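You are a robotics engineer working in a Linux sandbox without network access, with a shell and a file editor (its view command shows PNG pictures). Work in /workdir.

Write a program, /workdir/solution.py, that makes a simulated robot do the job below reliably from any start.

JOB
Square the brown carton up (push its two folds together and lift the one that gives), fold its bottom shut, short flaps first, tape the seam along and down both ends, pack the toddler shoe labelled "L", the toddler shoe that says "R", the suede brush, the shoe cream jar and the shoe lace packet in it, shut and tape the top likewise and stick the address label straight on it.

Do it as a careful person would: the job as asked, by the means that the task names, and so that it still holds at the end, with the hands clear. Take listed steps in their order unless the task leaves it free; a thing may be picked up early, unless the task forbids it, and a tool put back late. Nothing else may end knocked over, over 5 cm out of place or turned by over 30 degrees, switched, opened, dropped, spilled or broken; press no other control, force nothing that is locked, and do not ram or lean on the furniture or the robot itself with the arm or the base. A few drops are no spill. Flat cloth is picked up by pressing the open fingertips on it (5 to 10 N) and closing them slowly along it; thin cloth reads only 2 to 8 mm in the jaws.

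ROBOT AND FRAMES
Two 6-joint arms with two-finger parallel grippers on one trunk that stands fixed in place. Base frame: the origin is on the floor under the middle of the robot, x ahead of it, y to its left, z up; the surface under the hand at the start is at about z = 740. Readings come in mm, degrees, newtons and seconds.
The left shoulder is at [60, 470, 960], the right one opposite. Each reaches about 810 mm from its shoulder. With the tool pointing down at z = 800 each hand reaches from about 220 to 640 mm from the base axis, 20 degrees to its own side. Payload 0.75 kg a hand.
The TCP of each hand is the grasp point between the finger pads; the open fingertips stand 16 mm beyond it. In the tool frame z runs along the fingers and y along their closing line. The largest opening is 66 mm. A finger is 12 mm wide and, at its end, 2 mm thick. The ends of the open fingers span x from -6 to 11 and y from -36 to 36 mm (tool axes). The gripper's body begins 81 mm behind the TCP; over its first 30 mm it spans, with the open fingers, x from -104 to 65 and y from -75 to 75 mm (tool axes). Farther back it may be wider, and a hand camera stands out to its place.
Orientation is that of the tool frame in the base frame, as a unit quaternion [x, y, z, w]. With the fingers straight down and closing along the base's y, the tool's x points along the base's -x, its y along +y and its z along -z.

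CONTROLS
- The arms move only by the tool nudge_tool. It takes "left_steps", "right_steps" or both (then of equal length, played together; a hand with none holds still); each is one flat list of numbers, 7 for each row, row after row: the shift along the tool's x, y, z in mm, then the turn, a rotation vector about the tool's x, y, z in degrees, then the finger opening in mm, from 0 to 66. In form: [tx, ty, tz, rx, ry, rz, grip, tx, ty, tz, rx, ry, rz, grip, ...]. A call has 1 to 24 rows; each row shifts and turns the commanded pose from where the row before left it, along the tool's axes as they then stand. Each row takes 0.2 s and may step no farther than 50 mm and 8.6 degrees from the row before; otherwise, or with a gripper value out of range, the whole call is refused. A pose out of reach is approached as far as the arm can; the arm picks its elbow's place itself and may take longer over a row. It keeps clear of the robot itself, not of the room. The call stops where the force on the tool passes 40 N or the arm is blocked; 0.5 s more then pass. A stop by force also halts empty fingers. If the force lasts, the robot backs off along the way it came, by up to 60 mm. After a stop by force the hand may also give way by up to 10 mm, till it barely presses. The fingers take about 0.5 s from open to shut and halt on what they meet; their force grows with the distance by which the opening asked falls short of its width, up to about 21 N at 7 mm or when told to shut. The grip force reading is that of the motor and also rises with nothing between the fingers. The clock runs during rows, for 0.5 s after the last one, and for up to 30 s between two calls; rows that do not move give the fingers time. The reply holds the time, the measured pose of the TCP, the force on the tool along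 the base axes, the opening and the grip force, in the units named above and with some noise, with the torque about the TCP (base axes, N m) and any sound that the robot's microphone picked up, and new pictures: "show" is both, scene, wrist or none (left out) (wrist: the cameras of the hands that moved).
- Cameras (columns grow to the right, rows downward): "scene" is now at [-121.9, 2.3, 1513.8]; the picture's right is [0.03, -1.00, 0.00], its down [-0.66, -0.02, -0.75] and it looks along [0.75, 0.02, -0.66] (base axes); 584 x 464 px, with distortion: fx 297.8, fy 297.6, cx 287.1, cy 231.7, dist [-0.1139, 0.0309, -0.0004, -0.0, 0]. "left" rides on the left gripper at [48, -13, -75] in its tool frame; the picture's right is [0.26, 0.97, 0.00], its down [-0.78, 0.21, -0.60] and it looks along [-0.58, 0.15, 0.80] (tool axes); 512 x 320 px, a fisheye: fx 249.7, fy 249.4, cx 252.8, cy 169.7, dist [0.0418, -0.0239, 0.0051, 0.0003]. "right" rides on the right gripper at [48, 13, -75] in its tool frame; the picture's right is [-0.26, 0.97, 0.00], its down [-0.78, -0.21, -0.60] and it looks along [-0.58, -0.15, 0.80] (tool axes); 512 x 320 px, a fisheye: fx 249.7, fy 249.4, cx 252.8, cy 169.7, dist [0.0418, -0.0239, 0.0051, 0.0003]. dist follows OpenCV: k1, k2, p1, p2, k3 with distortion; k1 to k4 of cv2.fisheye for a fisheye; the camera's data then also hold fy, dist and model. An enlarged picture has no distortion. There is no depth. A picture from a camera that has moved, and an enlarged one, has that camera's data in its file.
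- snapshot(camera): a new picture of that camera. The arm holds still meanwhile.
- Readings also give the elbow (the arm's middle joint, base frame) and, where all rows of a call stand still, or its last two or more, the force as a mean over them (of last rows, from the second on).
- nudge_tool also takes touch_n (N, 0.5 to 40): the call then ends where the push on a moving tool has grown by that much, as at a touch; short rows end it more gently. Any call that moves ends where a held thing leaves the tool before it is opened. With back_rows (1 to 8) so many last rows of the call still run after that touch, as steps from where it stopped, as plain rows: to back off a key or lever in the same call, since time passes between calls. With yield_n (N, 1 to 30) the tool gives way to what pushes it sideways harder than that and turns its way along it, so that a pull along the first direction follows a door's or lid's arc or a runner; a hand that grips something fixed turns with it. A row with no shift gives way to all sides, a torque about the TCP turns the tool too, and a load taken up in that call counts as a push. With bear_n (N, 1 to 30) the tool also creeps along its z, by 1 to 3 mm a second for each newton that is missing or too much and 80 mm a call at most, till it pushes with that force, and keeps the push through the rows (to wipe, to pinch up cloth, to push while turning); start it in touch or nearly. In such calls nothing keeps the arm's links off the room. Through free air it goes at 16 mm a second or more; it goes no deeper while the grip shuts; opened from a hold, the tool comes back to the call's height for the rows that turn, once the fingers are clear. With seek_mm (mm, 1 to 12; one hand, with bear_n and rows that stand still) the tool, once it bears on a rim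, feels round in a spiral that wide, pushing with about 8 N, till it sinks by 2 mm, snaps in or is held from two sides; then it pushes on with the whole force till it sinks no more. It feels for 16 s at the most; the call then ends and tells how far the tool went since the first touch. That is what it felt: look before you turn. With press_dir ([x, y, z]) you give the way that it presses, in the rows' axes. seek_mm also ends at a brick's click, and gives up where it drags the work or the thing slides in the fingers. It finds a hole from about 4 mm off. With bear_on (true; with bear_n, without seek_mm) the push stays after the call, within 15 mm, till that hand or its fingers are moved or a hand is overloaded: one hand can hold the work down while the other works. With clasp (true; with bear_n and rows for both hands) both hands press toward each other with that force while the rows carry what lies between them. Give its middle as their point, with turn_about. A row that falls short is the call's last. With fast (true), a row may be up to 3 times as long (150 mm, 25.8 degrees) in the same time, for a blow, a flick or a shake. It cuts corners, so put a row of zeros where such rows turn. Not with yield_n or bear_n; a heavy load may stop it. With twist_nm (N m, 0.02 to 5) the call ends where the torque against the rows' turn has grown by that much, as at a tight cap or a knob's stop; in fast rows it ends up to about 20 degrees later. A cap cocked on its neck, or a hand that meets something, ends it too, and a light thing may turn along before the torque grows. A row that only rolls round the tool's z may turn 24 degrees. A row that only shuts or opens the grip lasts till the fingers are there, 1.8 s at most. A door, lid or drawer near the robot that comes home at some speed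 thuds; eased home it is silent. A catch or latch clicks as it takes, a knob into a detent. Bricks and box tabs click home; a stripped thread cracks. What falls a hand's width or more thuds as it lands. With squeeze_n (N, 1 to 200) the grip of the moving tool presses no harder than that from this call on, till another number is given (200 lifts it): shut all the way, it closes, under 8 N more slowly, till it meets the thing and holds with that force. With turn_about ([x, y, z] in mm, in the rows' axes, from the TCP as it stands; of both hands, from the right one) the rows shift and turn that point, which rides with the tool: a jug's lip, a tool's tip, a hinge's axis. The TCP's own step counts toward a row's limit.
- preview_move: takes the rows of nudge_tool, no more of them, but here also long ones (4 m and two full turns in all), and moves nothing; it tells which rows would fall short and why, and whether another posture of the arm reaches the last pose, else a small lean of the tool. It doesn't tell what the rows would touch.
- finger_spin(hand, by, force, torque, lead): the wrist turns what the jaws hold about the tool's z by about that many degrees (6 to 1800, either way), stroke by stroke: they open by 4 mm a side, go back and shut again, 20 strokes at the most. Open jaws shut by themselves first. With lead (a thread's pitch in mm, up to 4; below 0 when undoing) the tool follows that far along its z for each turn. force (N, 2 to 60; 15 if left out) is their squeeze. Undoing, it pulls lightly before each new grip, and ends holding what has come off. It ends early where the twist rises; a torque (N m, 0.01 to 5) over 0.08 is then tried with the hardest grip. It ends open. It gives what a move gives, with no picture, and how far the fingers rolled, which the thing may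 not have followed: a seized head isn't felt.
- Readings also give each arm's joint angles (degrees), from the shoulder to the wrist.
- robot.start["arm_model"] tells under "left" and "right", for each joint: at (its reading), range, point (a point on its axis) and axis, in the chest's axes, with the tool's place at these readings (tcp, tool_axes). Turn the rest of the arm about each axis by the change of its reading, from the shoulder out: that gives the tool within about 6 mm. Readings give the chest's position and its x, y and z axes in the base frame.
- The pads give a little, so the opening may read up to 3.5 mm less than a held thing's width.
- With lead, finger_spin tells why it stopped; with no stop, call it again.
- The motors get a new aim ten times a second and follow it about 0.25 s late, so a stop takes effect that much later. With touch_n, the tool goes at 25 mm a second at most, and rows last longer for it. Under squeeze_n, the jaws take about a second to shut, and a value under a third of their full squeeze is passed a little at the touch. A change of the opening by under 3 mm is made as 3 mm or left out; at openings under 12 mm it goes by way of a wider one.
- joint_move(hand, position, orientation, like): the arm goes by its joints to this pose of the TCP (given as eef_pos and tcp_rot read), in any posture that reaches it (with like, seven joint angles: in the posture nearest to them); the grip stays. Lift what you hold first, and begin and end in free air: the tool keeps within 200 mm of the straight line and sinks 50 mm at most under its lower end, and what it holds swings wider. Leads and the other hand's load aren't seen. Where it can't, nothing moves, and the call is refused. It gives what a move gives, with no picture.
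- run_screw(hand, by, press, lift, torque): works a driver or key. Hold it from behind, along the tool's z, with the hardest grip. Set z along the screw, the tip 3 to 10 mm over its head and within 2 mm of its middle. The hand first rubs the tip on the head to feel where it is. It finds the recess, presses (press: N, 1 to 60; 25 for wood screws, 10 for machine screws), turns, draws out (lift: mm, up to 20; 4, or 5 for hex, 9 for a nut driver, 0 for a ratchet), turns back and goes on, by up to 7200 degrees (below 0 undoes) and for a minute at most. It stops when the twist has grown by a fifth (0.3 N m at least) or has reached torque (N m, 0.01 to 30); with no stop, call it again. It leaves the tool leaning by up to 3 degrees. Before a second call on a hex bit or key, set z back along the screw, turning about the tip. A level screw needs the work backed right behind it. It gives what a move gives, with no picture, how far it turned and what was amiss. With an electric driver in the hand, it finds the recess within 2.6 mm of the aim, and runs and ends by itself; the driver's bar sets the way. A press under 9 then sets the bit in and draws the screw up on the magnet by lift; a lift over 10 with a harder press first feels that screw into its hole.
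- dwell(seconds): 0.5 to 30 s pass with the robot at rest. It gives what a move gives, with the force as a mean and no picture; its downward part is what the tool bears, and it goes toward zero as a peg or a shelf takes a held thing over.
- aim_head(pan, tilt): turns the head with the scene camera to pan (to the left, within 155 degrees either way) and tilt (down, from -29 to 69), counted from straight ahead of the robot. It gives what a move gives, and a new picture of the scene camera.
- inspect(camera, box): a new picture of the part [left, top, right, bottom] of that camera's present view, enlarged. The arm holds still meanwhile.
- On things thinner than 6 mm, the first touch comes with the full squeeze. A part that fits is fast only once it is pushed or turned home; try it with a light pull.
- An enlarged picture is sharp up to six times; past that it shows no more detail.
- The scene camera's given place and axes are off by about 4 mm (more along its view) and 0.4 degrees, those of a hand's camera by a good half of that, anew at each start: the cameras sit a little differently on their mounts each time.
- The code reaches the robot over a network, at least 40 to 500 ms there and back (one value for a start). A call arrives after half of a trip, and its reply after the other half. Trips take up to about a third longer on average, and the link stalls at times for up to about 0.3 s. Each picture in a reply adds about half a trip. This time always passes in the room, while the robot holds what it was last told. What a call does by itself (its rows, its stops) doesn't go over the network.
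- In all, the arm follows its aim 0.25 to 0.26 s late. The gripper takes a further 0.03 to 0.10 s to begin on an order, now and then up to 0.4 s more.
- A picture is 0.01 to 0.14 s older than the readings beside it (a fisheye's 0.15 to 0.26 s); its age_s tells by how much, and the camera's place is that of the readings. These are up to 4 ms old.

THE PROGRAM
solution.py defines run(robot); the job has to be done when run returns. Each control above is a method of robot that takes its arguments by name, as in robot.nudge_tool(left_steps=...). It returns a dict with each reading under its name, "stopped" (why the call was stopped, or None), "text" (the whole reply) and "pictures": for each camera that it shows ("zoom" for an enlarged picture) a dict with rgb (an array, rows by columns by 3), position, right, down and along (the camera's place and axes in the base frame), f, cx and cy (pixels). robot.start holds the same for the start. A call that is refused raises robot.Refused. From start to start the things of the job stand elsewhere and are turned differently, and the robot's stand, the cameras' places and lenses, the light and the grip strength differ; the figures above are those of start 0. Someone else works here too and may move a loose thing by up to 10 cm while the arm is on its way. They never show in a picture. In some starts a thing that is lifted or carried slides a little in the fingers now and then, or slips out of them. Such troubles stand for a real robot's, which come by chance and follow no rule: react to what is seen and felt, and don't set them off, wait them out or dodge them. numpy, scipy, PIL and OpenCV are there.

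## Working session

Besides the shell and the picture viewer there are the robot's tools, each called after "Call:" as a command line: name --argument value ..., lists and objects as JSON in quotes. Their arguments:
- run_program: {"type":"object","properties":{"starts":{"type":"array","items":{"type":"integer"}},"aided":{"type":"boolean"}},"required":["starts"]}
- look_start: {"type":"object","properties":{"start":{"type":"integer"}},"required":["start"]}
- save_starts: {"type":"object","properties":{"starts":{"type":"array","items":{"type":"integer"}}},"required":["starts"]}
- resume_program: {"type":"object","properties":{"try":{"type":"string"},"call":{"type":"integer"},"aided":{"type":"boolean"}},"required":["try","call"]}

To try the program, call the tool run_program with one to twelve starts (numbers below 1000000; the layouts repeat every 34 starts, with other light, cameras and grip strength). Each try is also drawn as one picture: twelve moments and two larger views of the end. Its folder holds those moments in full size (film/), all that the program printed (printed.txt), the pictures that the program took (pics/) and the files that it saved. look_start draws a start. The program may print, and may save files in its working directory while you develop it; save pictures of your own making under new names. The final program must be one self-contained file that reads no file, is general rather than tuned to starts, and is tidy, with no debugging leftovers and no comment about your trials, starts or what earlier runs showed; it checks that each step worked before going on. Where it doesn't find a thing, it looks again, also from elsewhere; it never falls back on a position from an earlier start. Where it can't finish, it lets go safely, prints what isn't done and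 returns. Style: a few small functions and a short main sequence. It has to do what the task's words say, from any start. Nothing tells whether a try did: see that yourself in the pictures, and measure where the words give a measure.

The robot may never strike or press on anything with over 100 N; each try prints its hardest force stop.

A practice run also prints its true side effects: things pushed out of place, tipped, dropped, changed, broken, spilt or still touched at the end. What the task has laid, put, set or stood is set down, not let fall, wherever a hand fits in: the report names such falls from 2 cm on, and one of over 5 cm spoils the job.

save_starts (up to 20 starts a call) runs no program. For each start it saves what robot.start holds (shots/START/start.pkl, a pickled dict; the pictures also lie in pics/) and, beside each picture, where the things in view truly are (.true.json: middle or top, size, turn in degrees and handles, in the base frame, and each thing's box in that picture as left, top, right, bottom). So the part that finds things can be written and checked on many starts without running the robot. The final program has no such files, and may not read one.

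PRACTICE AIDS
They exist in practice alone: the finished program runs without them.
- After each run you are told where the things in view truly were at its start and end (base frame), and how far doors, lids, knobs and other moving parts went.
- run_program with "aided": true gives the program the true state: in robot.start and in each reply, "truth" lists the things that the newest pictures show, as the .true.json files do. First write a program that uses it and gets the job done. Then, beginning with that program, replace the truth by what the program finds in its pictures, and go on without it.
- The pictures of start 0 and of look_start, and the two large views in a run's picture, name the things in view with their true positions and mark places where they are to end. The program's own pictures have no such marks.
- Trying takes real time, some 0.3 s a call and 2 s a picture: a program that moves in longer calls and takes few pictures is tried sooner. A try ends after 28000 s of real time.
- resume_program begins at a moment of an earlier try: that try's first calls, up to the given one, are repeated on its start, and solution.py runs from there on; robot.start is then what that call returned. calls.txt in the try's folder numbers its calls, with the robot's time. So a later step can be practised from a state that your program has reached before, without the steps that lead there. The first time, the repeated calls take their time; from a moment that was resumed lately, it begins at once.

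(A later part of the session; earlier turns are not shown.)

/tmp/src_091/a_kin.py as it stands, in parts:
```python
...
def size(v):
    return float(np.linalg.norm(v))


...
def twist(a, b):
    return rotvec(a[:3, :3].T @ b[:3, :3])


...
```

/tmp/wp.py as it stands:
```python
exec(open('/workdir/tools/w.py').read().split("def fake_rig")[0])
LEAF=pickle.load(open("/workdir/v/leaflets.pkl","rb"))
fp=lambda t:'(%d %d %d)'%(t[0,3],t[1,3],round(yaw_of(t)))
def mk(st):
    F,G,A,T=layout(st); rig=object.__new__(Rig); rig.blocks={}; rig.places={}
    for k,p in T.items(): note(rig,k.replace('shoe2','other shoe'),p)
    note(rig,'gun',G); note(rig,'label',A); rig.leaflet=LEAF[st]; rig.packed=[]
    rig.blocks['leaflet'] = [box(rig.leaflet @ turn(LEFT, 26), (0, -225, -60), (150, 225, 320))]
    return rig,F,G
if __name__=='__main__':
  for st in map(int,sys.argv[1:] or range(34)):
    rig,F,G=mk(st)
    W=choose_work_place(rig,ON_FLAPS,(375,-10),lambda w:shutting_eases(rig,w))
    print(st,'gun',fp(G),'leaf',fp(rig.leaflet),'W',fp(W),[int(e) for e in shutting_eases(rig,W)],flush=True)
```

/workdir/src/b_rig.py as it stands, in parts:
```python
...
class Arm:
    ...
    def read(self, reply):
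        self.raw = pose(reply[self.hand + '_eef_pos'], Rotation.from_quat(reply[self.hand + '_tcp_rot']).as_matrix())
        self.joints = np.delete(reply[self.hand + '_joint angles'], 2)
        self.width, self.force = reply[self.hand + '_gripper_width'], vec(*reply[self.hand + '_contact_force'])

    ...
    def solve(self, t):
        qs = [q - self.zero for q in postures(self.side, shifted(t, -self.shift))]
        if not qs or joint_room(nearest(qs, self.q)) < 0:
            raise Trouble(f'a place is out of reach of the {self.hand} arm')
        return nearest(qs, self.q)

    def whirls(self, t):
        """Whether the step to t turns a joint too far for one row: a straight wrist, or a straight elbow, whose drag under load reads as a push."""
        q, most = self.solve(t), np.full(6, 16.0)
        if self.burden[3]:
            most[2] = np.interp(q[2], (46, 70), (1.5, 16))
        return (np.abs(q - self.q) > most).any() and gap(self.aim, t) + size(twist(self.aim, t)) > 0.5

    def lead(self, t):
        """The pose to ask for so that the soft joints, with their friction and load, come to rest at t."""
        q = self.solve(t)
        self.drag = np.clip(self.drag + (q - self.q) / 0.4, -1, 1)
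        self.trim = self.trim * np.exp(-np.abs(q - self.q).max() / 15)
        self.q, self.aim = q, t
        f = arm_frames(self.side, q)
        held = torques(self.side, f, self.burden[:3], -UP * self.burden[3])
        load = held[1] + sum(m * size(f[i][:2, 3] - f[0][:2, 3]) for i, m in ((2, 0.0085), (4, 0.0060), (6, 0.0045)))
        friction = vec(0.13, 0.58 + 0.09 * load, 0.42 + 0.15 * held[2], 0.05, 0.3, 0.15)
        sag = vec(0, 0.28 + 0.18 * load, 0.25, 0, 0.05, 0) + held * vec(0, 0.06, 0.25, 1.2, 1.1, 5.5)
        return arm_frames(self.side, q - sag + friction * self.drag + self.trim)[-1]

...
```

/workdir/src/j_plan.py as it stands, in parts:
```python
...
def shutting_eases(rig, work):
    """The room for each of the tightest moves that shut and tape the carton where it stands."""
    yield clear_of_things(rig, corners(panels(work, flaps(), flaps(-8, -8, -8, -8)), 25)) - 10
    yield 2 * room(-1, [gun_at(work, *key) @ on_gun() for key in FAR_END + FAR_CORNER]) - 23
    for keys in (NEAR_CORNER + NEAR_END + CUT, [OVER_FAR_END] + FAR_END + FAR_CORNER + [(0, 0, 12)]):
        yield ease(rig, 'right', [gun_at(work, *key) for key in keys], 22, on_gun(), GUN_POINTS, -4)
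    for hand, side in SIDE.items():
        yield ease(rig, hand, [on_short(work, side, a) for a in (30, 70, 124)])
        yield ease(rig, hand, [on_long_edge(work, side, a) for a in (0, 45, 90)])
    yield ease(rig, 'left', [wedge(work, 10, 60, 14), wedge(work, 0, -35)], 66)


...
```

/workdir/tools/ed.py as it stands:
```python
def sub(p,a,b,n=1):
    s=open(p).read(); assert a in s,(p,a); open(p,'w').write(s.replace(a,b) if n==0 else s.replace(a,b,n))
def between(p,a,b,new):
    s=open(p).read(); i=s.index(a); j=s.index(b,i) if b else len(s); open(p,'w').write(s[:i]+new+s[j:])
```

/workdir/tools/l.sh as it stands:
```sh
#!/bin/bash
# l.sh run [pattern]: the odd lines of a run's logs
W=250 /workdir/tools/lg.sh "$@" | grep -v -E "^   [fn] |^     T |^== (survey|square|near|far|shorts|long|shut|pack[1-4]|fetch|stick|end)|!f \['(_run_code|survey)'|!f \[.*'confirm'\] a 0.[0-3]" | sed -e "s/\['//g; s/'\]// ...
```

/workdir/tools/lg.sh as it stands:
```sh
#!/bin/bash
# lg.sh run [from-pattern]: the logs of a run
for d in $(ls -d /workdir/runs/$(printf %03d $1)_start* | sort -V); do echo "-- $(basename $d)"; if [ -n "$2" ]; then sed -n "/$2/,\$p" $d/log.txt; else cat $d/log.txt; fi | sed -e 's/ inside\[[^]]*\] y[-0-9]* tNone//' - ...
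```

```bash
cd /workdir && cat > /tmp/e.py <<'E'
exec(open('/workdir/tools/ed.py').read())
between('src/b_rig.py','    def whirls','    def lead','''    def whirls(self, t):
        """Whether the step to t turns a joint too far for one row, as it does near a straight wrist."""
        return np.abs(self.solve(t) - self.q).max() > 16 and gap(self.aim, t) + size(twist(self.aim, t)) > 0.5

''')
sub('src/j_plan.py',"FAR_END + FAR_CORNER]) - 23","FAR_END + FAR_CORNER]) - 28")
E
python3 /tmp/e.py; python3 /tmp/wp.py 29 28 26 5 27 6 0; python3 tools/mk.py u.py,until.py; cat tools/mk.py
```

```text
29 gun (456 -154 -1) leaf (645 100 -2) W (365 35 62) [3, 9, 5, 18, 32, 44, 14, 35, 33]
28 gun (474 -173 -8) leaf (655 215 -8) W (365 20 62) [9, 15, 15, 21, 32, 42, 20, 36, 28]
26 gun (386 -211 5) leaf (672 82 0) W (365 20 62) [9, 15, 15, 21, 32, 42, 20, 36, 28]
5 gun (455 -198 5) leaf (741 95 0) W (365 20 62) [9, 15, 15, 21, 32, 42, 20, 36, 28]
27 gun (418 -230 12) leaf (640 0 0) W (375 5 62) [16, 13, 21, 20, 31, 40, 23, 37, 20]
6 gun (443 -360 16) leaf (650 -115 0) W (375 -10 58) [10, 34, 16, 27, 31, 37, 29, 34, 13]
0 gun (478 -304 5) leaf (655 90 -2) W (375 -10 62) [19, 19, 24, 23, 31, 39, 28, 38, 14]
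"""mk.py exp.py [run[_start] mark]: build solution.py from src/ + dev/hook.py + experiment; mk.py final: src/ alone"""
import sys,pickle,glob,os
src=''.join(open(p).read() for p in sorted(glob.glob('/workdir/src/*.py')))
if sys.argv[1]!='final':
    st=None; name=None
    if len(sys.argv)>2:
        r=sys.argv[2].split('_'); d=glob.glob('/workdir/runs/%03d_%s'%(int(r[0]),'start'+r[1] if len(r)>1 else '*'))[0]
        name=sys.argv[3]; st=pickle.load(open(d+'/states.pkl','rb'))[name]; print(os.path.basename(d),'call',st[0])
    src+=open('/workdir/dev/hook.py').read()+'\n'+''.join(open('/workdir/dev/'+p).read() for p in sys.argv[1].split(','))+'\nFROM = %r\nSTATE = %r\n'%(name,st)
compile(src,'s','exec')
open('/workdir/solution.py','w').write(src)
```

Call:
run_program --starts '[62,97,86,39,73,53]' --aided true

```text
start 62: the program ran to its end; ended at 830 s after 482 calls; force stops 7, the hardest at 46 N; side effects: none; picture: runs/099_start62/film.png
truly, at the start (base frame, mm): toddler shoe middle [440.0, 502.0, 762.0], turned -11.0 degrees; brown carton inside top [427.0, 227.0, 828.0], turned -98.0 degrees; toddler shoe middle [339.0, 399.0, 762.0], turned 8.0 degrees; suede brush middle [439.0, 605.0, 754.0], turned 167.0 degrees; shoe cream jar middle [322.0, 572.0, 759.0], turned -20.0 degrees; shoe lace packet middle [555.0, 435.0, 751.0], turned 75.0 degrees; address label middle [524.0, -363.0, 815.0], turned -122.0 degrees; brown carton back bottom flap middle [355.0, 66.0, 752.0], turned to 0.0 degrees (shut 90.0, open 0.0); brown carton back wall middle [448.0, 53.0, 752.0], turned to 178.0 degrees (shut 90.0, open 0.0); brown carton front bottom flap middle [378.0, 234.0, 742.0], turned to 0.0 degrees (shut 90.0, open 0.0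); brown carton back top flap middle [541.0, 40.0, 752.0], turned to 0.0 degrees (shut 90.0, open 0.0); brown carton left bottom flap middle [387.0, 268.0, 749.0], turned to 0.0 degrees (shut 90.0, open 0.0); red tape gun middle [474.0, -173.0, 769.0], turned -8.0 degrees; brown carton left wall middle [476.0, 256.0, 749.0], turned to 2.0 degrees (shut 90.0, open 0.0); brown carton front top flap middle [564.0, 208.0, 742.0], turned to 0.0 degrees (shut 90.0, open 0.0); brown carton left top flap middle [565.0, 244.0, 749.0], turned to 0.0 degrees (shut 90.0, open 0.0)
truly, at the end (base frame, mm): brown carton middle [360.0, -122.0, 863.0], turned 74.0 degrees; toddler shoe middle [440.0, 502.0, 762.0], turned -11.0 degrees; brown carton inside top [426.0, -50.0, 867.0], turned 74.0 degrees; toddler shoe middle [345.0, 412.0, 762.0], turned 11.0 degrees; suede brush middle [439.0, 605.0, 754.0], turned 167.0 degrees; shoe cream jar middle [322.0, 572.0, 759.0], turned -20.0 degrees; shoe lace packet middle [555.0, 435.0, 751.0], turned 75.0 degrees; address label middle [524.0, -363.0, 815.0], turned -122.0 degrees; label feeder middle [546.0, -377.0, 777.0], turned -122.0 degrees
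truly, parts that move: brown carton back bottom flap turns from 90 (shut) to 0 (open) degrees: 0 at the start, -2.5 to 90.3 on the way, 89.6 at the end; brown carton back wall turns from 90 (shut) to 0 (open) degrees: 178 at the start, 85.2 to 178 on the way, 92.3 at the end; brown carton front bottom flap turns from 90 (shut) to 0 (open) degrees: 0 at the start, -1.8 to 90.3 on the way, 89.5 at the end; brown carton back top flap turns from 90 (shut) to 0 (open) degrees: 0 at the start, 0 to 3.2 on the way, 0.5 at the end; brown carton left bottom flap turns from 90 (shut) to 0 (open) degrees: 0 at the start, 0 to 121.7 on the way, 89.7 at the end; brown carton left wall turns from 90 (shut) to 0 (open) degrees: 2 at the start, 2 to 94.8 on the way, 87.7 at the end; brown carton front top flap turns from 90 (shut) to 0 (open) degrees: 0 at the start, -8.3 to 2.6 on the way, 1.1 at the end; brown carton left top flap turns from 90 (shut) to 0 (open) degrees: 0 at the start, 0 to 1.7 on the way, 1.6 at the end

start 97: the program ran to its end; ended at 605 s after 291 calls; force stops 2, the hardest at 40 N; side effects: none; picture: runs/099_start97/film.png
truly, at the start (base frame, mm): brown carton middle [424.0, 201.0, 742.0], turned -85.0 degrees; toddler shoe middle [348.0, 482.0, 762.0], turned -11.0 degrees; brown carton inside top [380.0, 196.0, 828.0], turned -85.0 degrees; toddler shoe middle [586.0, 264.0, 762.0], turned 94.0 degrees; suede brush middle [485.0, 428.0, 754.0], turned 140.0 degrees; shoe cream jar middle [405.0, 584.0, 759.0], turned 140.0 degrees; shoe lace packet middle [600.0, 451.0, 751.0], turned 154.0 degrees; address label middle [394.0, -378.0, 815.0], turned -116.0 degrees; brown carton back bottom flap middle [347.0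, 23.0, 752.0], turned to 0.0 degrees (shut 90.0, open 0.0); brown carton back wall middle [440.0, 31.0, 752.0], turned to 178.0 degrees (shut 90.0, open 0.0); red tape gun middle [456.0, -154.0, 769.0], turned -1.0 degrees; brown carton back top flap middle [534.0, 40.0, 752.0], turned to 0.0 degrees (shut 90.0, open 0.0); brown carton front bottom flap middle [331.0, 192.0, 742.0], turned to 0.0 degrees (shut 90.0, open 0.0); brown carton left bottom flap middle [332.0, 227.0, 749.0], turned to 0.0 degrees (shut 90.0, open 0.0); brown carton left wall middle [421.0, 236.0, 749.0], turned to 2.0 degrees (shut 90.0, open 0.0); brown carton front top flap middle [518.0, 209.0, 742.0], turned to 0.0 degrees (shut 90.0, open 0.0)
truly, at the end (base frame, mm): brown carton middle [320.0, -65.0, 876.0], turned -23.0 degrees; toddler shoe middle [348.0, 482.0, 762.0], turned -11.0 degrees; brown carton inside top [354.0, 15.0, 921.0], turned -23.0 degrees; toddler shoe middle [586.0, 264.0, 762.0], turned 94.0 degrees; suede brush middle [485.0, 428.0, 754.0], turned 140.0 degrees; shoe cream jar middle [405.0, 584.0, 759.0], turned 140.0 degrees; shoe lace packet middle [600.0, 451.0, 751.0], turned 154.0 degrees; address label middle [394.0, -378.0, 815.0], turned -116.0 degrees; label feeder middle [418.0, -389.0, 777.0], turned -116.0 degrees; middle side bar middle [570.0, -578.0, 760.0], turned -90.0 degrees; top side bar middle [570.0, -638.0, 759.0], turned -90.0 degrees
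truly, parts that move: brown carton back bottom flap turns from 90 (shut) to 0 (open) degrees: 0 at the start, -2.6 to 90.2 on the way, 90.2 at the end; brown carton back wall turns from 90 (shut) to 0 (open) degrees: 178 at the start, 89 to 178 on the way, 92.3 at the end; brown carton back top flap turns from 90 (shut) to 0 (open) degrees: 0 at the start, 0 to 2.8 on the way, 0.5 at the end; brown carton front bottom flap turns from 90 (shut) to 0 (open) degrees: 0 at the start, -1.9 to 90.3 on the way, 90.2 at the end; brown carton left bottom flap turns from 90 (shut) to 0 (open) degrees: 0 at the start, 0 to 119.7 on the way, 89.9 at the end; brown carton left wall turns from 90 (shut) to 0 (open) degrees: 2 at the start, 2 to 91 on the way, 87.7 at the end; brown carton front top flap turns from 90 (shut) to 0 (open) degrees: 0 at the start, -3 to 17 on the way, 8.8 at the end; brown carton left top flap turns from 90 (shut) to 0 (open) degrees: 0 at the start, 0 to 0.1 on the way, 0.1 at the end

start 86: the program ran to its end; ended at 976 s after 500 calls; force stops 0; side effects: none; picture: runs/099_start86/film.png
truly, at the start (base frame, mm): brown carton middle [443.0, 7.0, 742.0], turned -101.0 degrees; toddler shoe middle [316.0, 316.0, 762.0], turned 21.0 degrees; brown carton inside top [400.0, 16.0, 828.0], turned -101.0 degrees; toddler shoe middle [344.0, 214.0, 762.0], turned -2.0 degrees; suede brush middle [655.0, 150.0, 754.0], turned 149.0 degrees; shoe cream jar middle [483.0, 209.0, 759.0], turned -144.0 degrees; shoe lace packet middle [584.0, 358.0, 751.0], turned 87.0 degrees; address label middle [444.0, -560.0, 815.0], turned -98.0 degrees; brown carton back bottom flap middle [318.0, -141.0, 752.0], turned to 0.0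 degrees (shut 90.0, open 0.0); brown carton back wall middle [410.0, -160.0, 752.0], turned to 178.0 degrees (shut 90.0, open 0.0); brown carton front bottom flap middle [351.0, 25.0, 742.0], turned to 0.0 degrees (shut 90.0, open 0.0); brown carton left bottom flap middle [362.0, 59.0, 749.0], turned to 0.0 degrees (shut 90.0, open 0.0); brown carton back top flap middle [502.0, -178.0, 752.0], turned to 0.0 degrees (shut 90.0, open 0.0); brown carton left wall middle [450.0, 41.0, 749.0], turned to 2.0 degrees (shut 90.0, open 0.0); brown carton left top flap middle [538.0, 24.0, 749.0], turned to 0.0 degrees (shut 90.0, open 0.0); brown carton front top flap middle [535.0, -12.0, 742.0], turned to 0.0 degrees (shut 90.0, open 0.0)
truly, at the end (base frame, mm): brown carton middle [358.0, -102.0, 792.0], turned 151.0 degrees; suede brush middle [343.0, 15.0, 761.0], turned 154.0 degrees; shoe cream jar middle [323.0, -47.0, 766.0], turned -179.0 degrees; address label middle [395.0, -68.0, 845.0], turned -118.0 degrees; red tape gun middle [413.0, -394.0, 769.0], turned 6.0 degrees; label feeder middle [470.0, -563.0, 777.0], turned -98.0 degrees; fan grille middle [398.0, 708.0, 752.0], turned -90.0 degrees; timer knob middle [483.0, 658.0, 750.0], turned -140.0 degrees; shoe nozzle middle [534.0, 731.0, 789.0], turned -82.0 degrees
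truly, parts that move: brown carton back bottom flap turns from 90 (shut) to 0 (open) degrees: 0 at the start, -2.6 to 90.3 on the way, 90 at the end; brown carton back wall turns from 90 (shut) to 0 (open) degrees: 178 at the start, 83.4 to 178 on the way, 92.3 at the end; brown carton front bottom flap turns from 90 (shut) to 0 (open) degrees: 0 at the start, -1.7 to 90.3 on the way, 90 at the end; brown carton left bottom flap turns from 90 (shut) to 0 (open) degrees: 0 at the start, 0 to 118 on the way, 89.7 at the end; brown carton back top flap turns from 90 (shut) to 0 (open) degrees: 0 at the start, 0 to 90.3 on the way, 90.1 at the end; brown carton left wall turns from 90 (shut) to 0 (open) degrees: 2 at the start, 2 to 96.6 on the way, 87.7 at the end; brown carton left top flap turns from 90 (shut) to 0 (open) degrees: 0 at the start, 0 to 123.1 on the way, 89.9 at the end; brown carton front top flap turns from 90 (shut) to 0 (open) degrees: 0 at the start, -2.7 to 90.3 on the way, 90.2 at the end

start 39: the program ran to its end; ended at 887 s after 470 calls; force stops 0; side effects: none; picture: runs/099_start39/film.png
truly, at the start (base frame, mm): toddler shoe middle [371.0, 485.0, 762.0], turned 0.0 degrees; brown carton inside top [396.0, 200.0, 828.0], turned -90.0 degrees; toddler shoe middle [508.0, 403.0, 762.0], turned 88.0 degrees; suede brush middle [619.0, 366.0, 754.0], turned -153.0 degrees; shoe cream jar middle [494.0, 570.0, 759.0], turned 88.0 degrees; shoe lace packet middle [649.0, 442.0, 751.0], turned -176.0 degrees; address label middle [511.0, -350.0, 815.0], turned -90.0 degrees; brown carton back bottom flap middle [347.0, 30.0, 752.0], turned to 0.0 degrees (shut 90.0, open 0.0); brown carton back wall middle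 [441.0, 30.0, 752.0], turned to 178.0 degrees (shut 90.0, open 0.0); brown carton back top flap middle [535.0, 30.0, 752.0], turned to 0.0 degrees (shut 90.0, open 0.0); brown carton front bottom flap middle [347.0, 200.0, 742.0], turned to 0.0 degrees (shut 90.0, open 0.0); red tape gun middle [455.0, -198.0, 769.0], turned 5.0 degrees; brown carton left bottom flap middle [351.0, 235.0, 749.0], turned to 0.0 degrees (shut 90.0, open 0.0); brown carton left wall middle [441.0, 235.0, 749.0], turned to 2.0 degrees (shut 90.0, open 0.0); brown carton left top flap middle [531.0, 235.0, 749.0], turned to 0.0 degrees (shut 90.0, open 0.0); label feeder middle [537.0, -350.0, 777.0], turned -90.0 degrees
truly, at the end (base frame, mm): brown carton middle [356.0, -72.0, 792.0], turned 152.0 degrees; shoe lace packet middle [336.0, 28.0, 758.0], turned 149.0 degrees; address label middle [406.0, -48.0, 845.0], turned -117.0 degrees; label feeder middle [537.0, -350.0, 777.0], turned -90.0 degrees
truly, parts that move: brown carton back bottom flap turns from 90 (shut) to 0 (open) degrees: 0 at the start, -2.5 to 90.3 on the way, 90 at the end; brown carton back wall turns from 90 (shut) to 0 (open) degrees: 178 at the start, 88.2 to 178 on the way, 92.3 at the end; brown carton back top flap turns from 90 (shut) to 0 (open) degrees: 0 at the start, 0 to 90.3 on the way, 90.1 at the end; brown carton front bottom flap turns from 90 (shut) to 0 (open) degrees: 0 at the start, -1.8 to 90.3 on the way, 90 at the end; brown carton left bottom flap turns from 90 (shut) to 0 (open) degrees: 0 at the start, 0 to 119.1 on the way, 89.7 at the end; brown carton left wall turns from 90 (shut) to 0 (open) degrees: 2 at the start, 2 to 91.8 on the way, 87.7 at the end; brown carton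 left top flap turns from 90 (shut) to 0 (open) degrees: 0 at the start, 0 to 119.2 on the way, 90 at the end; brown carton front top flap turns from 90 (shut) to 0 (open) degrees: 0 at the start, -2.4 to 90.4 on the way, 90.2 at the end

start 73: the program ran to its end; ended at 904 s after 449 calls; force stops 0; side effects: shoe lace packet was let fall 2 cm into its place; picture: runs/099_start73/film.png
truly, at the start (base frame, mm): brown carton middle [441.0, 200.0, 742.0], turned -90.0 degrees; toddler shoe middle [371.0, 485.0, 762.0], turned 0.0 degrees; brown carton inside top [396.0, 200.0, 828.0], turned -90.0 degrees; toddler shoe middle [508.0, 403.0, 762.0], turned 88.0 degrees; suede brush middle [619.0, 366.0, 754.0], turned -153.0 degrees; shoe cream jar middle [494.0, 570.0, 759.0], turned 88.0 degrees; shoe lace packet middle [649.0, 442.0, 751.0], turned -176.0 degrees; address label middle [511.0, -350.0, 815.0], turned -90.0 degrees; brown carton back bottom flap middle [347.0, 30.0, 752.0], turned to 0.0 degrees (shut 90.0, open 0.0); brown carton back wall middle [441.0, 30.0, 752.0], turned to 178.0 degrees (shut 90.0, open 0.0); brown carton front bottom flap middle [347.0, 200.0, 742.0], turned to 0.0 degrees (shut 90.0, open 0.0); brown carton left bottom flap middle [351.0, 235.0, 749.0], turned to 0.0 degrees (shut 90.0, open 0.0); brown carton back top flap middle [535.0, 30.0, 752.0], turned to 0.0 degrees (shut 90.0, open 0.0); brown carton left wall middle [441.0, 235.0, 749.0], turned to 2.0 degrees (shut 90.0, open 0.0); red tape gun middle [455.0, -198.0, 769.0], turned 5.0 degrees; brown carton front top flap middle [535.0, 200.0, 742.0], turned to 0.0 degrees (shut 90.0, open 0.0)
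truly, at the end (base frame, mm): brown carton middle [349.0, -71.0, 792.0], turned 153.0 degrees; suede brush middle [301.0, -10.0, 761.0], turned -26.0 degrees; shoe lace packet middle [325.0, 29.0, 758.0], turned 150.0 degrees; address label middle [398.0, -45.0, 845.0], turned -117.0 degrees; label feeder middle [537.0, -350.0, 777.0], turned -90.0 degrees
truly, parts that move: brown carton back bottom flap turns from 90 (shut) to 0 (open) degrees: 0 at the start, -2.5 to 90.3 on the way, 90 at the end; brown carton back wall turns from 90 (shut) to 0 (open) degrees: 178 at the start, 85 to 178 on the way, 92.3 at the end; brown carton front bottom flap turns from 90 (shut) to 0 (open) degrees: 0 at the start, -2.1 to 90.3 on the way, 90 at the end; brown carton left bottom flap turns from 90 (shut) to 0 (open) degrees: 0 at the start, 0 to 116 on the way, 89.7 at the end; brown carton back top flap turns from 90 (shut) to 0 (open) degrees: 0 at the start, 0 to 90.3 on the way, 90.1 at the end; brown carton left wall turns from 90 (shut) to 0 (open) degrees: 2 at the start, 2 to 95 on the way, 87.7 at the end; brown carton front top flap turns from 90 (shut) to 0 (open) degrees: 0 at the start, -3 to 90.3 on the way, 90.2 at the end; brown carton left top flap turns from 90 (shut) to 0 (open) degrees: 0 at the start, 0 to 117 on the way, 90 at the end

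start 53: the program ran to its end; ended at 991 s after 498 calls; force stops 0; side effects: none; picture: runs/099_start53/film.png
truly, at the start (base frame, mm): toddler shoe middle [366.0, 306.0, 762.0], turned -3.0 degrees; brown carton inside top [386.0, -3.0, 828.0], turned -100.0 degrees; toddler shoe middle [350.0, 192.0, 762.0], turned -10.0 degrees; suede brush middle [627.0, 211.0, 754.0], turned -73.0 degrees; shoe cream jar middle [625.0, 340.0, 759.0], turned 15.0 degrees; shoe lace packet middle [546.0, 275.0, 751.0], turned -93.0 degrees; address label middle [414.0, -578.0, 815.0], turned -99.0 degrees; fan grille middle [448.0, 708.0, 752.0], turned -90.0 degrees; fan wheel middle [443.0, 818.0, 753.0], turned -90.0 degrees; brown carton back bottom flap middle [308.0, -161.0, 752.0], turned to 0.0 degrees (shut 90.0, open 0.0); brown carton front bottom flap middle [338.0, 6.0, 742.0], turned to 0.0 degrees (shut 90.0, open 0.0); brown carton left bottom flap middle [347.0, 40.0, 749.0], turned to 0.0 degrees (shut 90.0, open 0.0); brown carton back wall middle [400.0, -178.0, 752.0], turned to 178.0 degrees (shut 90.0, open 0.0); timer knob middle [533.0, 658.0, 750.0], turned -140.0 degrees; shoe nozzle middle [584.0, 731.0, 789.0], turned -82.0 degrees; brown carton left wall middle [436.0, 24.0, 749.0], turned to 2.0 degrees (shut 90.0, open 0.0)
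truly, at the end (base frame, mm): brown carton middle [351.0, -107.0, 792.0], turned 150.0 degrees; suede brush middle [339.0, 9.0, 761.0], turned 151.0 degrees; shoe cream jar middle [316.0, -55.0, 766.0], turned -2.0 degrees; address label middle [389.0, -75.0, 845.0], turned -119.0 degrees; label feeder middle [440.0, -582.0, 777.0], turned -99.0 degrees; red tape gun middle [432.0, -376.0, 769.0], turned 12.0 degrees; fan grille middle [448.0, 708.0, 752.0], turned -90.0 degrees; timer knob middle [533.0, 658.0, 750.0], turned -140.0 degrees
truly, parts that move: brown carton back bottom flap turns from 90 (shut) to 0 (open) degrees: 0 at the start, -2.6 to 90.3 on the way, 90 at the end; brown carton front bottom flap turns from 90 (shut) to 0 (open) degrees: 0 at the start, -1.8 to 90.3 on the way, 90 at the end; brown carton left bottom flap turns from 90 (shut) to 0 (open) degrees: 0 at the start, 0 to 116.5 on the way, 89.7 at the end; brown carton back wall turns from 90 (shut) to 0 (open) degrees: 178 at the start, 84.5 to 178 on the way, 92.3 at the end; brown carton left wall turns from 90 (shut) to 0 (open) degrees: 2 at the start, 2 to 95.5 on the way, 87.7 at the end; brown carton back top flap turns from 90 (shut) to 0 (open) degrees: 0 at the start, 0 to 90.3 on the way, 90.1 at the end; brown carton left top flap turns from 90 (shut) to 0 (open) degrees: 0 at the start, 0 to 120 on the way, 90 at the end; brown carton front top flap turns from 90 (shut) to 0 (open) degrees: 0 at the start, -0.9 to 90.3 on the way, 90.2 at the end
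```

```bash
cd /workdir; tools/l.sh 99 | grep -v "~ tints" | cut -c1-175
```

```text
-- 099_start39
 !n take_stock brush (624 372 27) new err [-7.7 -3.4 -0.2]
 !f lift_fold:opened a 0.94 (443 212 0) moved 3 err [-1.6 75.8 0. ] [0 0 0 0] sh -61.1
== stand 101 t 184.5
 ~ [1 -1 0 0] | | r(25) | | [4 0 0 1] | | rrr | rrr | | [4 1 0 0] | | r | | S | [5 3 1 0]
== tape1 186 t 375.3
 > carry
 !f upend:confirm a 0.69 (378 19 64) moved 14 err [ 1.4 3. -0.1] [90 90 90 90] sh 2.0
== flip 203 t 413.6
 !n take_stock brush (624 373 27) moved 0 err [-7.2 -3.3 0.2]
 > pick shoe (370 486 -2) -10
 !n take_stock brush (625 373 27) moved 0 err [-7.4 -3.3 0.1]
 > pick other shoe (509 407 93) 0
 !n look_closely other shoe (527 477 85) moved 72 err [ 3.5 -0.6 0.5]
 !! pack the second thing: the other shoe is not where it was
 > pick other shoe (526 478 87) 0
 !n take_stock brush (624 373 27) moved 0 err [-7.2 -3.4 -0.2]
 > pick brush (624 373 -153) -5
 > pick jar (496 576 -2) 0
 > pick packet (649 445 3) 15
 in box [(' shoe', 32, -53, -23, 0), (' shoe', -32, -50, -23, 0), ('brush', -45, 68, -31, 0), ('m jar', 57, 55, -26, 0), ('acket', -10, 59, -34, 0)]
== pack5 331 t 596.6
 !f confirm_flaps:confirm a 0.94 (383 7 61) moved 12 err [2. 1.6 0.1] [ 0 88 48 86] sh 2.2
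 ~ [2 -3 -2 0] | | r(24) | | [5 0 -1 1] | | rrr | rrr | | [4 0 0 0] | | r | | S | [5 2 2 0]
== tape2 420 t 794.8
== label 464 t 874.6
== home 466 t 879.5
-- 099_start53
 !f lift_fold:opened a 0.89 (433 -2 -10) moved 2 err [-0.6 71.7 -0.4] [0 0 0 0] sh -61.8
 !f upend:confirm a 0.45 (395 14 -26) moved 44 err [117.2 -12.9 -87.8] [ 0 42 0 42] sh -0.9
== stand 99 t 193.8
 > shift_gun (432 -381 13) (453 -319 -11)
 ~ 
 !n shift_gun gun (453 -319 -11) moved 65 err [ 0. -3.8 0.7]
 ~ [1 0 0 0] | | r(24) | | [4 0 -1 1] | | rrr | rrr | | [3 1 -2 0] | | r | | S | [7 2 -1 0]
 !f confirm_flaps:confirm a 0.62 (374 -13 63) moved 12 err [-1.4 1.1 0.7] [47 85 47 85] sh -2.5
== tape1 199 t 417.1
 > carry
 !f upend:confirm a 0.72 (378 -24 63) moved 12 err [-2.1 0.1 0.5] [90 90 90 90] sh 2.3
== flip 218 t 460.7
 > pick shoe (350 191 172) 0
 > pick other shoe (366 303 -6) -5
 > pick jar (626 339 -20) 5
 > pick packet (546 273 87) 0
 > draw_in brush
 > pick brush (538 252 109) 0
 in box [(' shoe', -37, -51, -23, 0), (' shoe', 38, -45, -23, 0), ('brush', 9, 67, -31, 0), ('m jar', -58, 55, -26, 0), ('acket', 60, 68, -34, 0)]
== pack5 356 t 677.1
 ~ [1 0 0 0] | | r(24) | | [4 1 0 2] | | rrr | rrr | | [4 2 0 0] | | r | | S | [4 2 0 0]
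== tape2 444 t 880.5
== label 483 t 960.2
 > shift_gun (453 -310 -10) (432 -381 13)
 ~ 
 !n shift_gun gun (432 -381 13) moved 73 err [-0.8 -5.5 0.7]
== home 494 t 983.8
-- 099_start62
 !n look_closely gun (473 -171 -7) moved 20 err [-0.3 1.2 1. ]
 > slide_flat (470 221 -8) (415 191 0)
 !f square_up:look_at_carton a 0.87 (424 200 0) moved 50 err [-0.8 1.2 -0.3]
 !f lift_fold:opened a 0.91 (424 207 0) moved 1 err [-3.3 72.5 -0.4] [0 0 0 0] sh -61.4
== stand 108 t 181.8
 !f confirm_flaps:confirm a 0.65 (363 2 62) moved 16 err [1. 4.8 0.5] [ 0 68 0 75] sh -3.5
 !f confirm_flaps:confirm a 0.83 (364 1 62) moved 17 err [0.9 3.4 0.4] [ 0 88 48 86] sh -3.0
 !f confirm_flaps:confirm a 0.58 (364 5 62) moved 3 err [-0.3 4. 0.3] [ 0 88 48 86] sh -2.7
 ~ [2 0 0 1] | | (26) | | [7 0 -1 2] | | | r | | [6 2 -2 0] | | r | | S | [7 4 6 0]
 !f confirm_flaps:confirm a 0.58 (370 13 66) moved 9 err [0.4 4.1 0.3] [47 85 47 85] sh -2.8
 !! tape the bottom: a part of the seam is without tape
 > carry
 > shift_gun (476 -172 -7) (507 -192 1)
 #231 STOP shift_gun:grasp_gun:settle:move stopped in row 2 (right hand): the force on the tool passed its limit at 40 N
 !! tape the bottom: stopped in row 2 (right hand): the force on the tool passed its limit at 40 N
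 > shift_gun (475 -172 -7) (507 -191 1)
 #241 STOP shift_gun:grasp_gun:settle:move stopped in row 2 (right hand): the force on the tool passed its limit at 46 N
 !! tape the bottom: stopped in row 2 (right hand): the force on the tool passed its limit at 46 N
 > shift_gun (475 -172 -7) (506 -191 1)
 #251 STOP shift_gun:grasp_gun:settle:move stopped in row 2 (right hand): the force on the tool passed its limit at 44 N
 !! tape the bottom: stopped in row 2 (right hand): the force on the tool passed its limit at 44 N
 > shift_gun (475 -172 -7) (461 -213 9)
 ~ 
 !n shift_gun gun (461 -213 9) moved 43 err [ 2.5 0.1 -0.1]
 ~ [4 0 -1 1] | | | | [4 0 -1 1] | | (24) | (24) | | [6 2 0 0] | r | r | r(24) | | [14 4 0 0]
 !f confirm_flaps:confirm a 0.54 (318 74 74) moved 81 err [1.1 1.2 0.1] [47 85 47 85] sh -2.1
 !f confirm_flaps:confirm a 0.82 (317 75 74) moved 82 err [1.2 2.2 0.2] [90 90 90 90] sh -2.3
== tape1 306 t 572.9
 > carry
 !f upend:confirm a 0.50 (373 14 66) moved 82 err [-71.8 -88.8 -86.7] [90 90 90 90] sh -4.2
 !f upend:confirm a 0.58 (377 14 65) moved 10 err [-75.2 -94.4 -87.6] [0 0 0 0] sh -1.8
== flip 323 t 615.8
 !f pack_one:look_at_carton a 0.58 (377 14 65) moved 0 err [-75.2 -94.6 -87.7] [0 0 0 0] sh -1.7
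 > pick shoe (338 399 -170) 0
 !f pack_one:unmoved a 0.65 (377 14 66) moved 0 err [-75.3 -94.6 -87.5] [0 0 0 0] sh -1.6
 #342 STOP attempt:pack_one:set_down:move stopped in row 4 (left hand): the force on the tool passed its limit at 40 N
 !! pack the first thing: stopped in row 4 (left hand): the force on the tool passed its limit at 40 N
 !f pack_one:look_at_carton a 0.59 (377 15 65) moved 0 err [-75.6 -93.7 -88. ] [0 0 0 0] sh -2.1
 > pick shoe (341 405 4) -10
 !f pack_one:unmoved a 0.68 (377 1 67) moved 13 err [-77.8 -92.9 -89.7] [0 0 0 0] sh -1.3
 #373 STOP attempt:pack_one:set_down:move stopped in row 4 (left hand): the force on the tool passed its limit at 40 N
 !! pack the first thing: stopped in row 4 (left hand): the force on the tool passed its limit at 40 N
 !f pack_one:look_at_carton a 0.61 (376 2 68) moved 0 err [-75.5 -94.2 -88.4] [0 0 0 0] sh -0.8
 > pick shoe (340 407 6) -10
 !f pack_one:unmoved a 0.73 (376 -7 69) moved 9 err [-95.9 94.4 89.9] [0 0 0 0] sh -0.4
 #404 STOP attempt:pack_one:set_down:move stopped in row 4 (left hand): the force on the tool passed its limit at 40 N
 !! pack the first thing: stopped in row 4 (left hand): the force on the tool passed its limit at 40 N
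 !f pack_one:look_at_carton a 0.64 (377 -6 69) moved 0 err [-75.8 -93.2 -88.8] [0 0 0 0] sh -0.5
 > pick shoe (340 409 9) -10
 !f pack_one:unmoved a 0.74 (377 -16 71) moved 10 err [-95.2 92.2 89.7] [0 0 0 0] sh 0.0
 #435 STOP attempt:pack_one:set_down:move stopped in row 4 (left hand): the force on the tool passed its limit at 40 N
 !! pack the first thing: stopped in row 4 (left hand): the force on the tool passed its limit at 40 N
 !f pack_one:look_at_carton a 0.63 (377 -16 71) moved 0 err [-76.5 -92.8 -89.4] [0 0 0 0] sh -0.1
 > pick shoe (341 410 10) -10
 !f pack_one:unmoved a 0.73 (375 -31 74) moved 15 err [-76.5 -90.2 -89.8] [0 0 0 0] sh 0.2
 !! pack the first thing: the carton has been moved
GAVE UP pack1
-- 099_start73
 !n take_stock brush (626 372 27) new err [-9.7 -2.2 -0.3]
 !f lift_fold:opened a 0.93 (446 211 -1) moved 5 err [ 0.6 75.6 -0.1] [0 0 0 0] sh -61.1
== stand 99 t 190.5
 !f confirm_flaps:confirm a 0.59 (357 19 61) moved 6 err [2.4 2.1 0.2] [ 0 68 0 75] sh -2.9
 ~ [1 -1 -1 0] | | r(26) | | [6 0 -1 1] | | rrr | rrr | | [4 3 -2 0] | | r(23) | (23) | S | [7 1 3 0]
== tape1 186 t 392.8
 > carry
 !f upend:confirm a 0.72 (378 20 64) moved 19 err [ 2.3 2.3 -0.4] [90 90 90 90] sh 2.4
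== flip 203 t 433.2
 !n take_stock brush (625 372 27) moved 1 err [-8.3 -1.9 -0.1]
 > pick shoe (373 486 -2) -5
 !n take_stock brush (626 372 27) moved 0 err [-8.8 -1.5 -0.4]
 > pick other shoe (509 409 88) 0
 !n take_stock brush (626 372 27) moved 0 err [-9.1 -1.6 -0.4]
 > pick brush (626 372 -153) -5
 > pick jar (497 575 15) 0
 > pick packet (651 445 3) 15
 in box [(' shoe', 34, -51, -23, 0), (' shoe', -32, -49, -23, 0), ('brush', -58, 67, -31, 0), ('m jar', 54, 55, -26, 0), ('acket', -12, 64, -34, 0)]
== pack5 316 t 609.0
 ~ [2 -2 -2 0] | | r(25) | | [7 0 -1 1] | | rrr | rrr | | [4 2 -2 0] | | r(23) | (24) | S | [8 1 4 0]
== tape2 405 t 816.1
== label 443 t 891.9
== home 445 t 896.5
-- 099_start86
 !f lift_fold:opened a 0.83 (452 13 -12) moved 4 err [ 2.6 71.9 -0. ] [0 0 0 0] sh -61.3
 !f upend:confirm a 0.49 (397 21 -26) moved 57 err [120.7 -16.5 -87.9] [ 0 42 0 42] sh 0.8
== stand 93 t 181.8
 > shift_gun (410 -395 7) (425 -355 -9)
 ~ 
 !n shift_gun gun (425 -355 -9) moved 43 err [ 0. -1.1 0.5]
 ~ [0 -2 -1 0] | | rr(23) | | [2 -1 -2 2] | | rr | rrr | r | [1 0 -1 0] | | r | | S | [1 0 -2 0]
== tape1 191 t 396.2
 > carry
 !f upend:confirm a 0.65 (387 -13 63) moved 21 err [-0.5 -2.9 -0.1] [90 90 90 90] sh 3.1
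 !f upend:confirm a 0.81 (389 -14 63) moved 14 err [-0.6 -4.2 -0.1] [0 0 0 0] sh 2.9
== flip 208 t 434.8
 > pick shoe (347 213 0) 0
 !n look_closely shoe (275 233 21) moved 74 err [-0.7 -3.6 4.1]
 !! pack the first thing: the shoe is not where it was
 > pick shoe (278 235 20) -15
 > pick other shoe (320 315 16) 0
 > pick jar (487 206 2) 0
 > pick packet (587 356 87) 0
 > draw_in brush
 > pick brush (587 213 -40) 10
 in box [(' shoe', -34, -43, -23, 0), (' shoe', 39, -49, -23, 0), ('brush', 9, 69, -31, 0), ('m jar', -55, 57, -26, 0), ('acket', 57, 72, -34, 0)]
== pack5 341 t 632.1
 !f confirm_flaps:confirm a 0.68 (388 -24 59) moved 12 err [-0.8 -5.4 -0.5] [ 0 68 0 75] sh 2.6
 ~ [8 -11 -6 0] | [7 -8 -5 0]
 !! tape the top: the tape gun has slid toward the fingertips
 ~ [1 0 0 0] | | r(24) | | [4 0 0 2] | | rrr | rrr | | [3 1 0 0] | | r | | S | [4 2 0 0]
== tape2 448 t 872.1
== label 485 t 945.8
 > shift_gun (422 -354 -9) (410 -395 7)
 ~ 
 !n shift_gun gun (410 -395 7) moved 43 err [-2.9 -1.6 0.5]
== home 496 t 968.8
-- 099_start97
 > slide_flat (426 203 5) (400 213 0)
 !f square_up:look_at_carton a 0.85 (404 210 0) moved 22 err [1.6 3.1 0.1]
 !f lift_fold:opened a 0.85 (405 216 0) moved 2 err [ 0.4 74.6 0.1] [0 0 0 0] sh -61.8
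== stand 103 t 199.2
 !f confirm_flaps:confirm a 0.53 (355 29 61) moved 7 err [4.2 3.9 1. ] [ 0 68 0 75] sh -3.4
 !f confirm_flaps:confirm a 0.55 (356 32 61) moved 4 err [ 2.1 1.1 -0.4] [ 0 88 48 86] sh -2.6
 > shift_gun (455 -150 0) (489 -166 8)
 #154 STOP shift_gun:grasp_gun:settle:move stopped in row 2 (right hand): the force on the tool passed its limit at 40 N
 !! tape the bottom: stopped in row 2 (right hand): the force on the tool passed its limit at 40 N
 > shift_gun (455 -150 0) (495 -150 0)
 ~ 
 !n shift_gun gun (495 -150 0) moved 40 err [-1.6 1.2 0.6]
 !! tape the bottom: a place is out of reach of the right arm
 #208 STOP attempt:withdraw:let_go:move stopped in row 16 (right hand): the force on the tool changed by as much as was asked; the commanded pose now lies on the row's line, a
 > carry
 !f carry:unmoved a 0.46 (323 88 71) moved 0 err [ 3.1 -2.1 -0.2] [47 85 47 85] sh -1.9
 !f in_reach:look_at_carton a 0.58 (372 35 64) moved 7 err [4.8 4.2 0.6] [47 85 47 85] sh -4.1
 !f fold_left_long:unmoved a 0.58 (372 35 64) moved 0 err [4.9 4.1 0.8] [47 85 47 85] sh -4.0
 #234 STOP tape_seam:fold_last_long:fold_left_long:move stopped in row 6 (left hand): the force on the tool passed its limit at 40 N
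 !! tape the bottom: stopped in row 6 (left hand): the force on the tool passed its limit at 40 N
 > carry
 !f carry:unmoved a 0.44 (369 32 65) moved 0 err [6.4 5.4 2.2] [47 85 47 85] sh -4.8
 !f in_reach:look_at_carton a 0.53 (356 20 69) moved 16 err [4.7 4.9 1.9] [47 85 47 85] sh -4.2
 !f fold_left_long:unmoved a 0.51 (357 20 69) moved 0 err [4.8 4.6 1.8] [47 85 47 85] sh -4.1
 !f confirm_flaps:confirm a 0.48 (359 23 68) moved 3 err [13.7 11.4 1.1] [47 85 47 85] sh -9.4
 !f confirm_flaps:confirm a 0.58 (353 12 67) moved 8 err [1.7 2.6 0.3] [90 90 90 90] sh -2.6
 !! tape the bottom: the gun is not where it was
 !! tape the bottom: not to be found: gun
GAVE UP tape1
```

```bash
cd /workdir && python3 tools/tv.py 99 97 150 208 | grep -v -E "settle +$|joint|inspe" | cut -c1-190; python3 tools/tv.py 99 62 228 231 | cut -c1-190
```

```text
151 nudge ook_closely/dev_f/snap Fb=90 Kb=90 Lb=90 Lw=88 Rb=90 [311, -45, 876] y-29 t90  
153 nudge _g/shift_gun/grasp_gun |r [403 -165 819] off [6 13 29] F [-5 0 26] q3 95 q5 49   
154 nudge t_gun/grasp_gun/settle |l [313 45 922] off [2 -3 16] F [0 0 3] q3 106 q5 -61 |r [403 -165 819] off [6 15 29] F [-1 -2 5] q3 95 q5 49   stopped in row 2 (right hand): the force on t
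155 nudge attempt/withdraw |l [316 43 938] off [-1 -1 1] F [-1 -1 3] q3 106 q5 -61 |r [403 -154 923] off [1 -4 -2] F [1 -1 -5] q3 92 q5 61   
156 nudge attempt/withdraw |r [403 -154 973] off [0 -2 2] F [1 1 -4] q3 86 q5 69   
160 nudge ook_closely/dev_f/snap Fb=88 Kb=88 Lb=90 Lw=88 Rb=90 [315, -38, 876] y-29 t90  
162 nudge _g/shift_gun/grasp_gun |r [403 -165 819] off [-1 1 1] F [1 2 4] q3 96 q5 50   
164 nudge _g/shift_gun/grasp_gun |r [408 -165 768] off [-1 0 -1] F [0 1 3] q3 97 q5 43   
165 nudge ift_gun/grasp_gun/jaws   
166 nudge ke_gun/dev_g/shift_gun |r [448 -165 768] off [0 -1 -1] F [6 2 4] q3 87 q5 48   
167 nudge ev_let/let_gun_go/jaws   
168 nudge gun/dev_let/let_gun_go |r [439 -165 867] off [0 -1 0] F [-1 0 -5] q3 86 q5 60   
170 nudge ook_closely/dev_f/snap Fb=88 Kb=88 Lb=90 Lw=88 Rb=90 [320, -36, 876] y-27 t90  
175 nudge eam/take_gun/grasp_gun |r [419 -164 810] off [-1 0 2] F [-6 -5 5] q3 112 q5 30   
178 nudge eam/take_gun/grasp_gun |r [449 -164 768] off [0 1 0] F [-5 -5 4] q3 107 q5 27   
179 nudge ake_gun/grasp_gun/jaws   
180 nudge seam/take_gun/lift_gun |r [456 -164 917] off [1 -2 -6] F [-14 -9 -5] q3 49 q5 102   
181 nudge seam/take_gun/lift_gun |r [488 -77 1152] off [0 1 -2] F [5 2 -7] q3 73 q5 43   
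182 nudge /check_hold/dev_f/snap Fb=87 Kb=87 Lb=90 Lw=88 Rb=90 [320, -36, 876] y-27 t90  
183 nudge oll_tape/dev_roll/roll |r [538 -66 1077] off [3 0 2] F [-12 -6 -8] q3 71 q5 40   
186 nudge oll_tape/dev_roll/roll |r [521 -51 1105] off [7 -7 0] F [-8 -7 -8] q3 65 q5 50  rip, rip 
187 nudge oll_tape/dev_roll/roll |r [490 -41 1148] off [1 1 -3] F [12 9 0] q3 70 q5 39   
188 nudge /check_hold/dev_f/snap Fb=87 Kb=87 Lb=90 Lw=88 Rb=90 [303, -27, 876] y-27 t90  
189 nudge oll_tape/dev_roll/roll |r [447 -16 1145] off [1 1 -1] F [11 11 0] q3 76 q5 32   
190 nudge oll_tape/dev_roll/roll |r [366 32 1112] off [19 -11 -1] F [17 8 -2] q3 81 q5 31   
191 nudge pt/tape_seam/roll_tape |l [400 92 964] off [0 -2 10] F [-10 5 1] q3 85 q5 -73  snap 
192 nudge pt/tape_seam/roll_tape |l [400 92 925] off [2 -3 15] F [2 -1 8] q3 87 q5 -71   
193 nudge oll_tape/dev_roll/roll |r [258 94 1113] off [1 -1 12] F [-2 -12 -2] q3 75 q5 38   
194 nudge oll_tape/dev_roll/roll |r [120 170 1089] off [-1 1 1] F [ 3 -17 -8] q3 51 q5 65   
195 nudge /check_hold/dev_f/snap Fb=88 Kb=90 Kt=1 Lb=90 Rb=90 [290, 7, 876] y-19 t90  
196 nudge oll_tape/dev_roll/roll |r [74 189 990] off [0 -1 10] F [0 2 4] q3 68 q5 60   
197 nudge oll_tape/dev_roll/roll |r [115 174 994] off [-1 0 19] F [-4 12 -1] q3 77 q5 56   
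198 nudge oll_tape/dev_roll/roll |r [171 134 1074] off [0 -2 26] F [-1 10 6] q3 87 q5 37   
199 nudge oll_tape/dev_roll/roll |r [301 60 1195] off [0 2 0] F [3 13 -1] q3 84 q5 18   
200 nudge pt/tape_seam/roll_tape |l [469 213 1059] off [-3 1 8] F [-12 2 -3] q3 69 q5 -95   
207 nudge ttempt/withdraw/let_go |r [300 61 1191] off [0 1 1] F [4 8 1] q3 85 q5 17   
208 nudge ttempt/withdraw/let_go |l [297 490 1075] off [-2 1 2] F [-1 -1 -1] q3 115 q5 85 |r [300 61 770] off [-9 7 363] F [-1 -2 1] q3 96 q5 8   stopped in row 16 (right hand): the force on
228 nudge ook_closely/dev_f/snap |l [331 31 922] off [1 -5 15] F [-4 5 14] q3 103 q5 58 |r [503 -220 926] off [-1 0 -1] F [0 0 1] q3 90 q5 49 Fb=90 Kb=90 Lb=90 Lw=88 Rb=90 [333, -63, 876] y-
229 joint gun/grasp_gun/go/swing |r [419 -181 857] off [-1 0 -1] F [-1 0 2] q3 92 q5 58   
230 nudge _g/shift_gun/grasp_gun |r [423 -181 819] off [6 12 28] F [-6 -2 24] q3 92 q5 52   
231 nudge t_gun/grasp_gun/settle |l [331 31 922] off [5 -3 16] F [1 -1 2] q3 103 q5 58 |r [423 -181 819] off [6 14 28] F [-3 0 3] q3 92 q5 51   stopped in row 2 (right hand): the force on th
```

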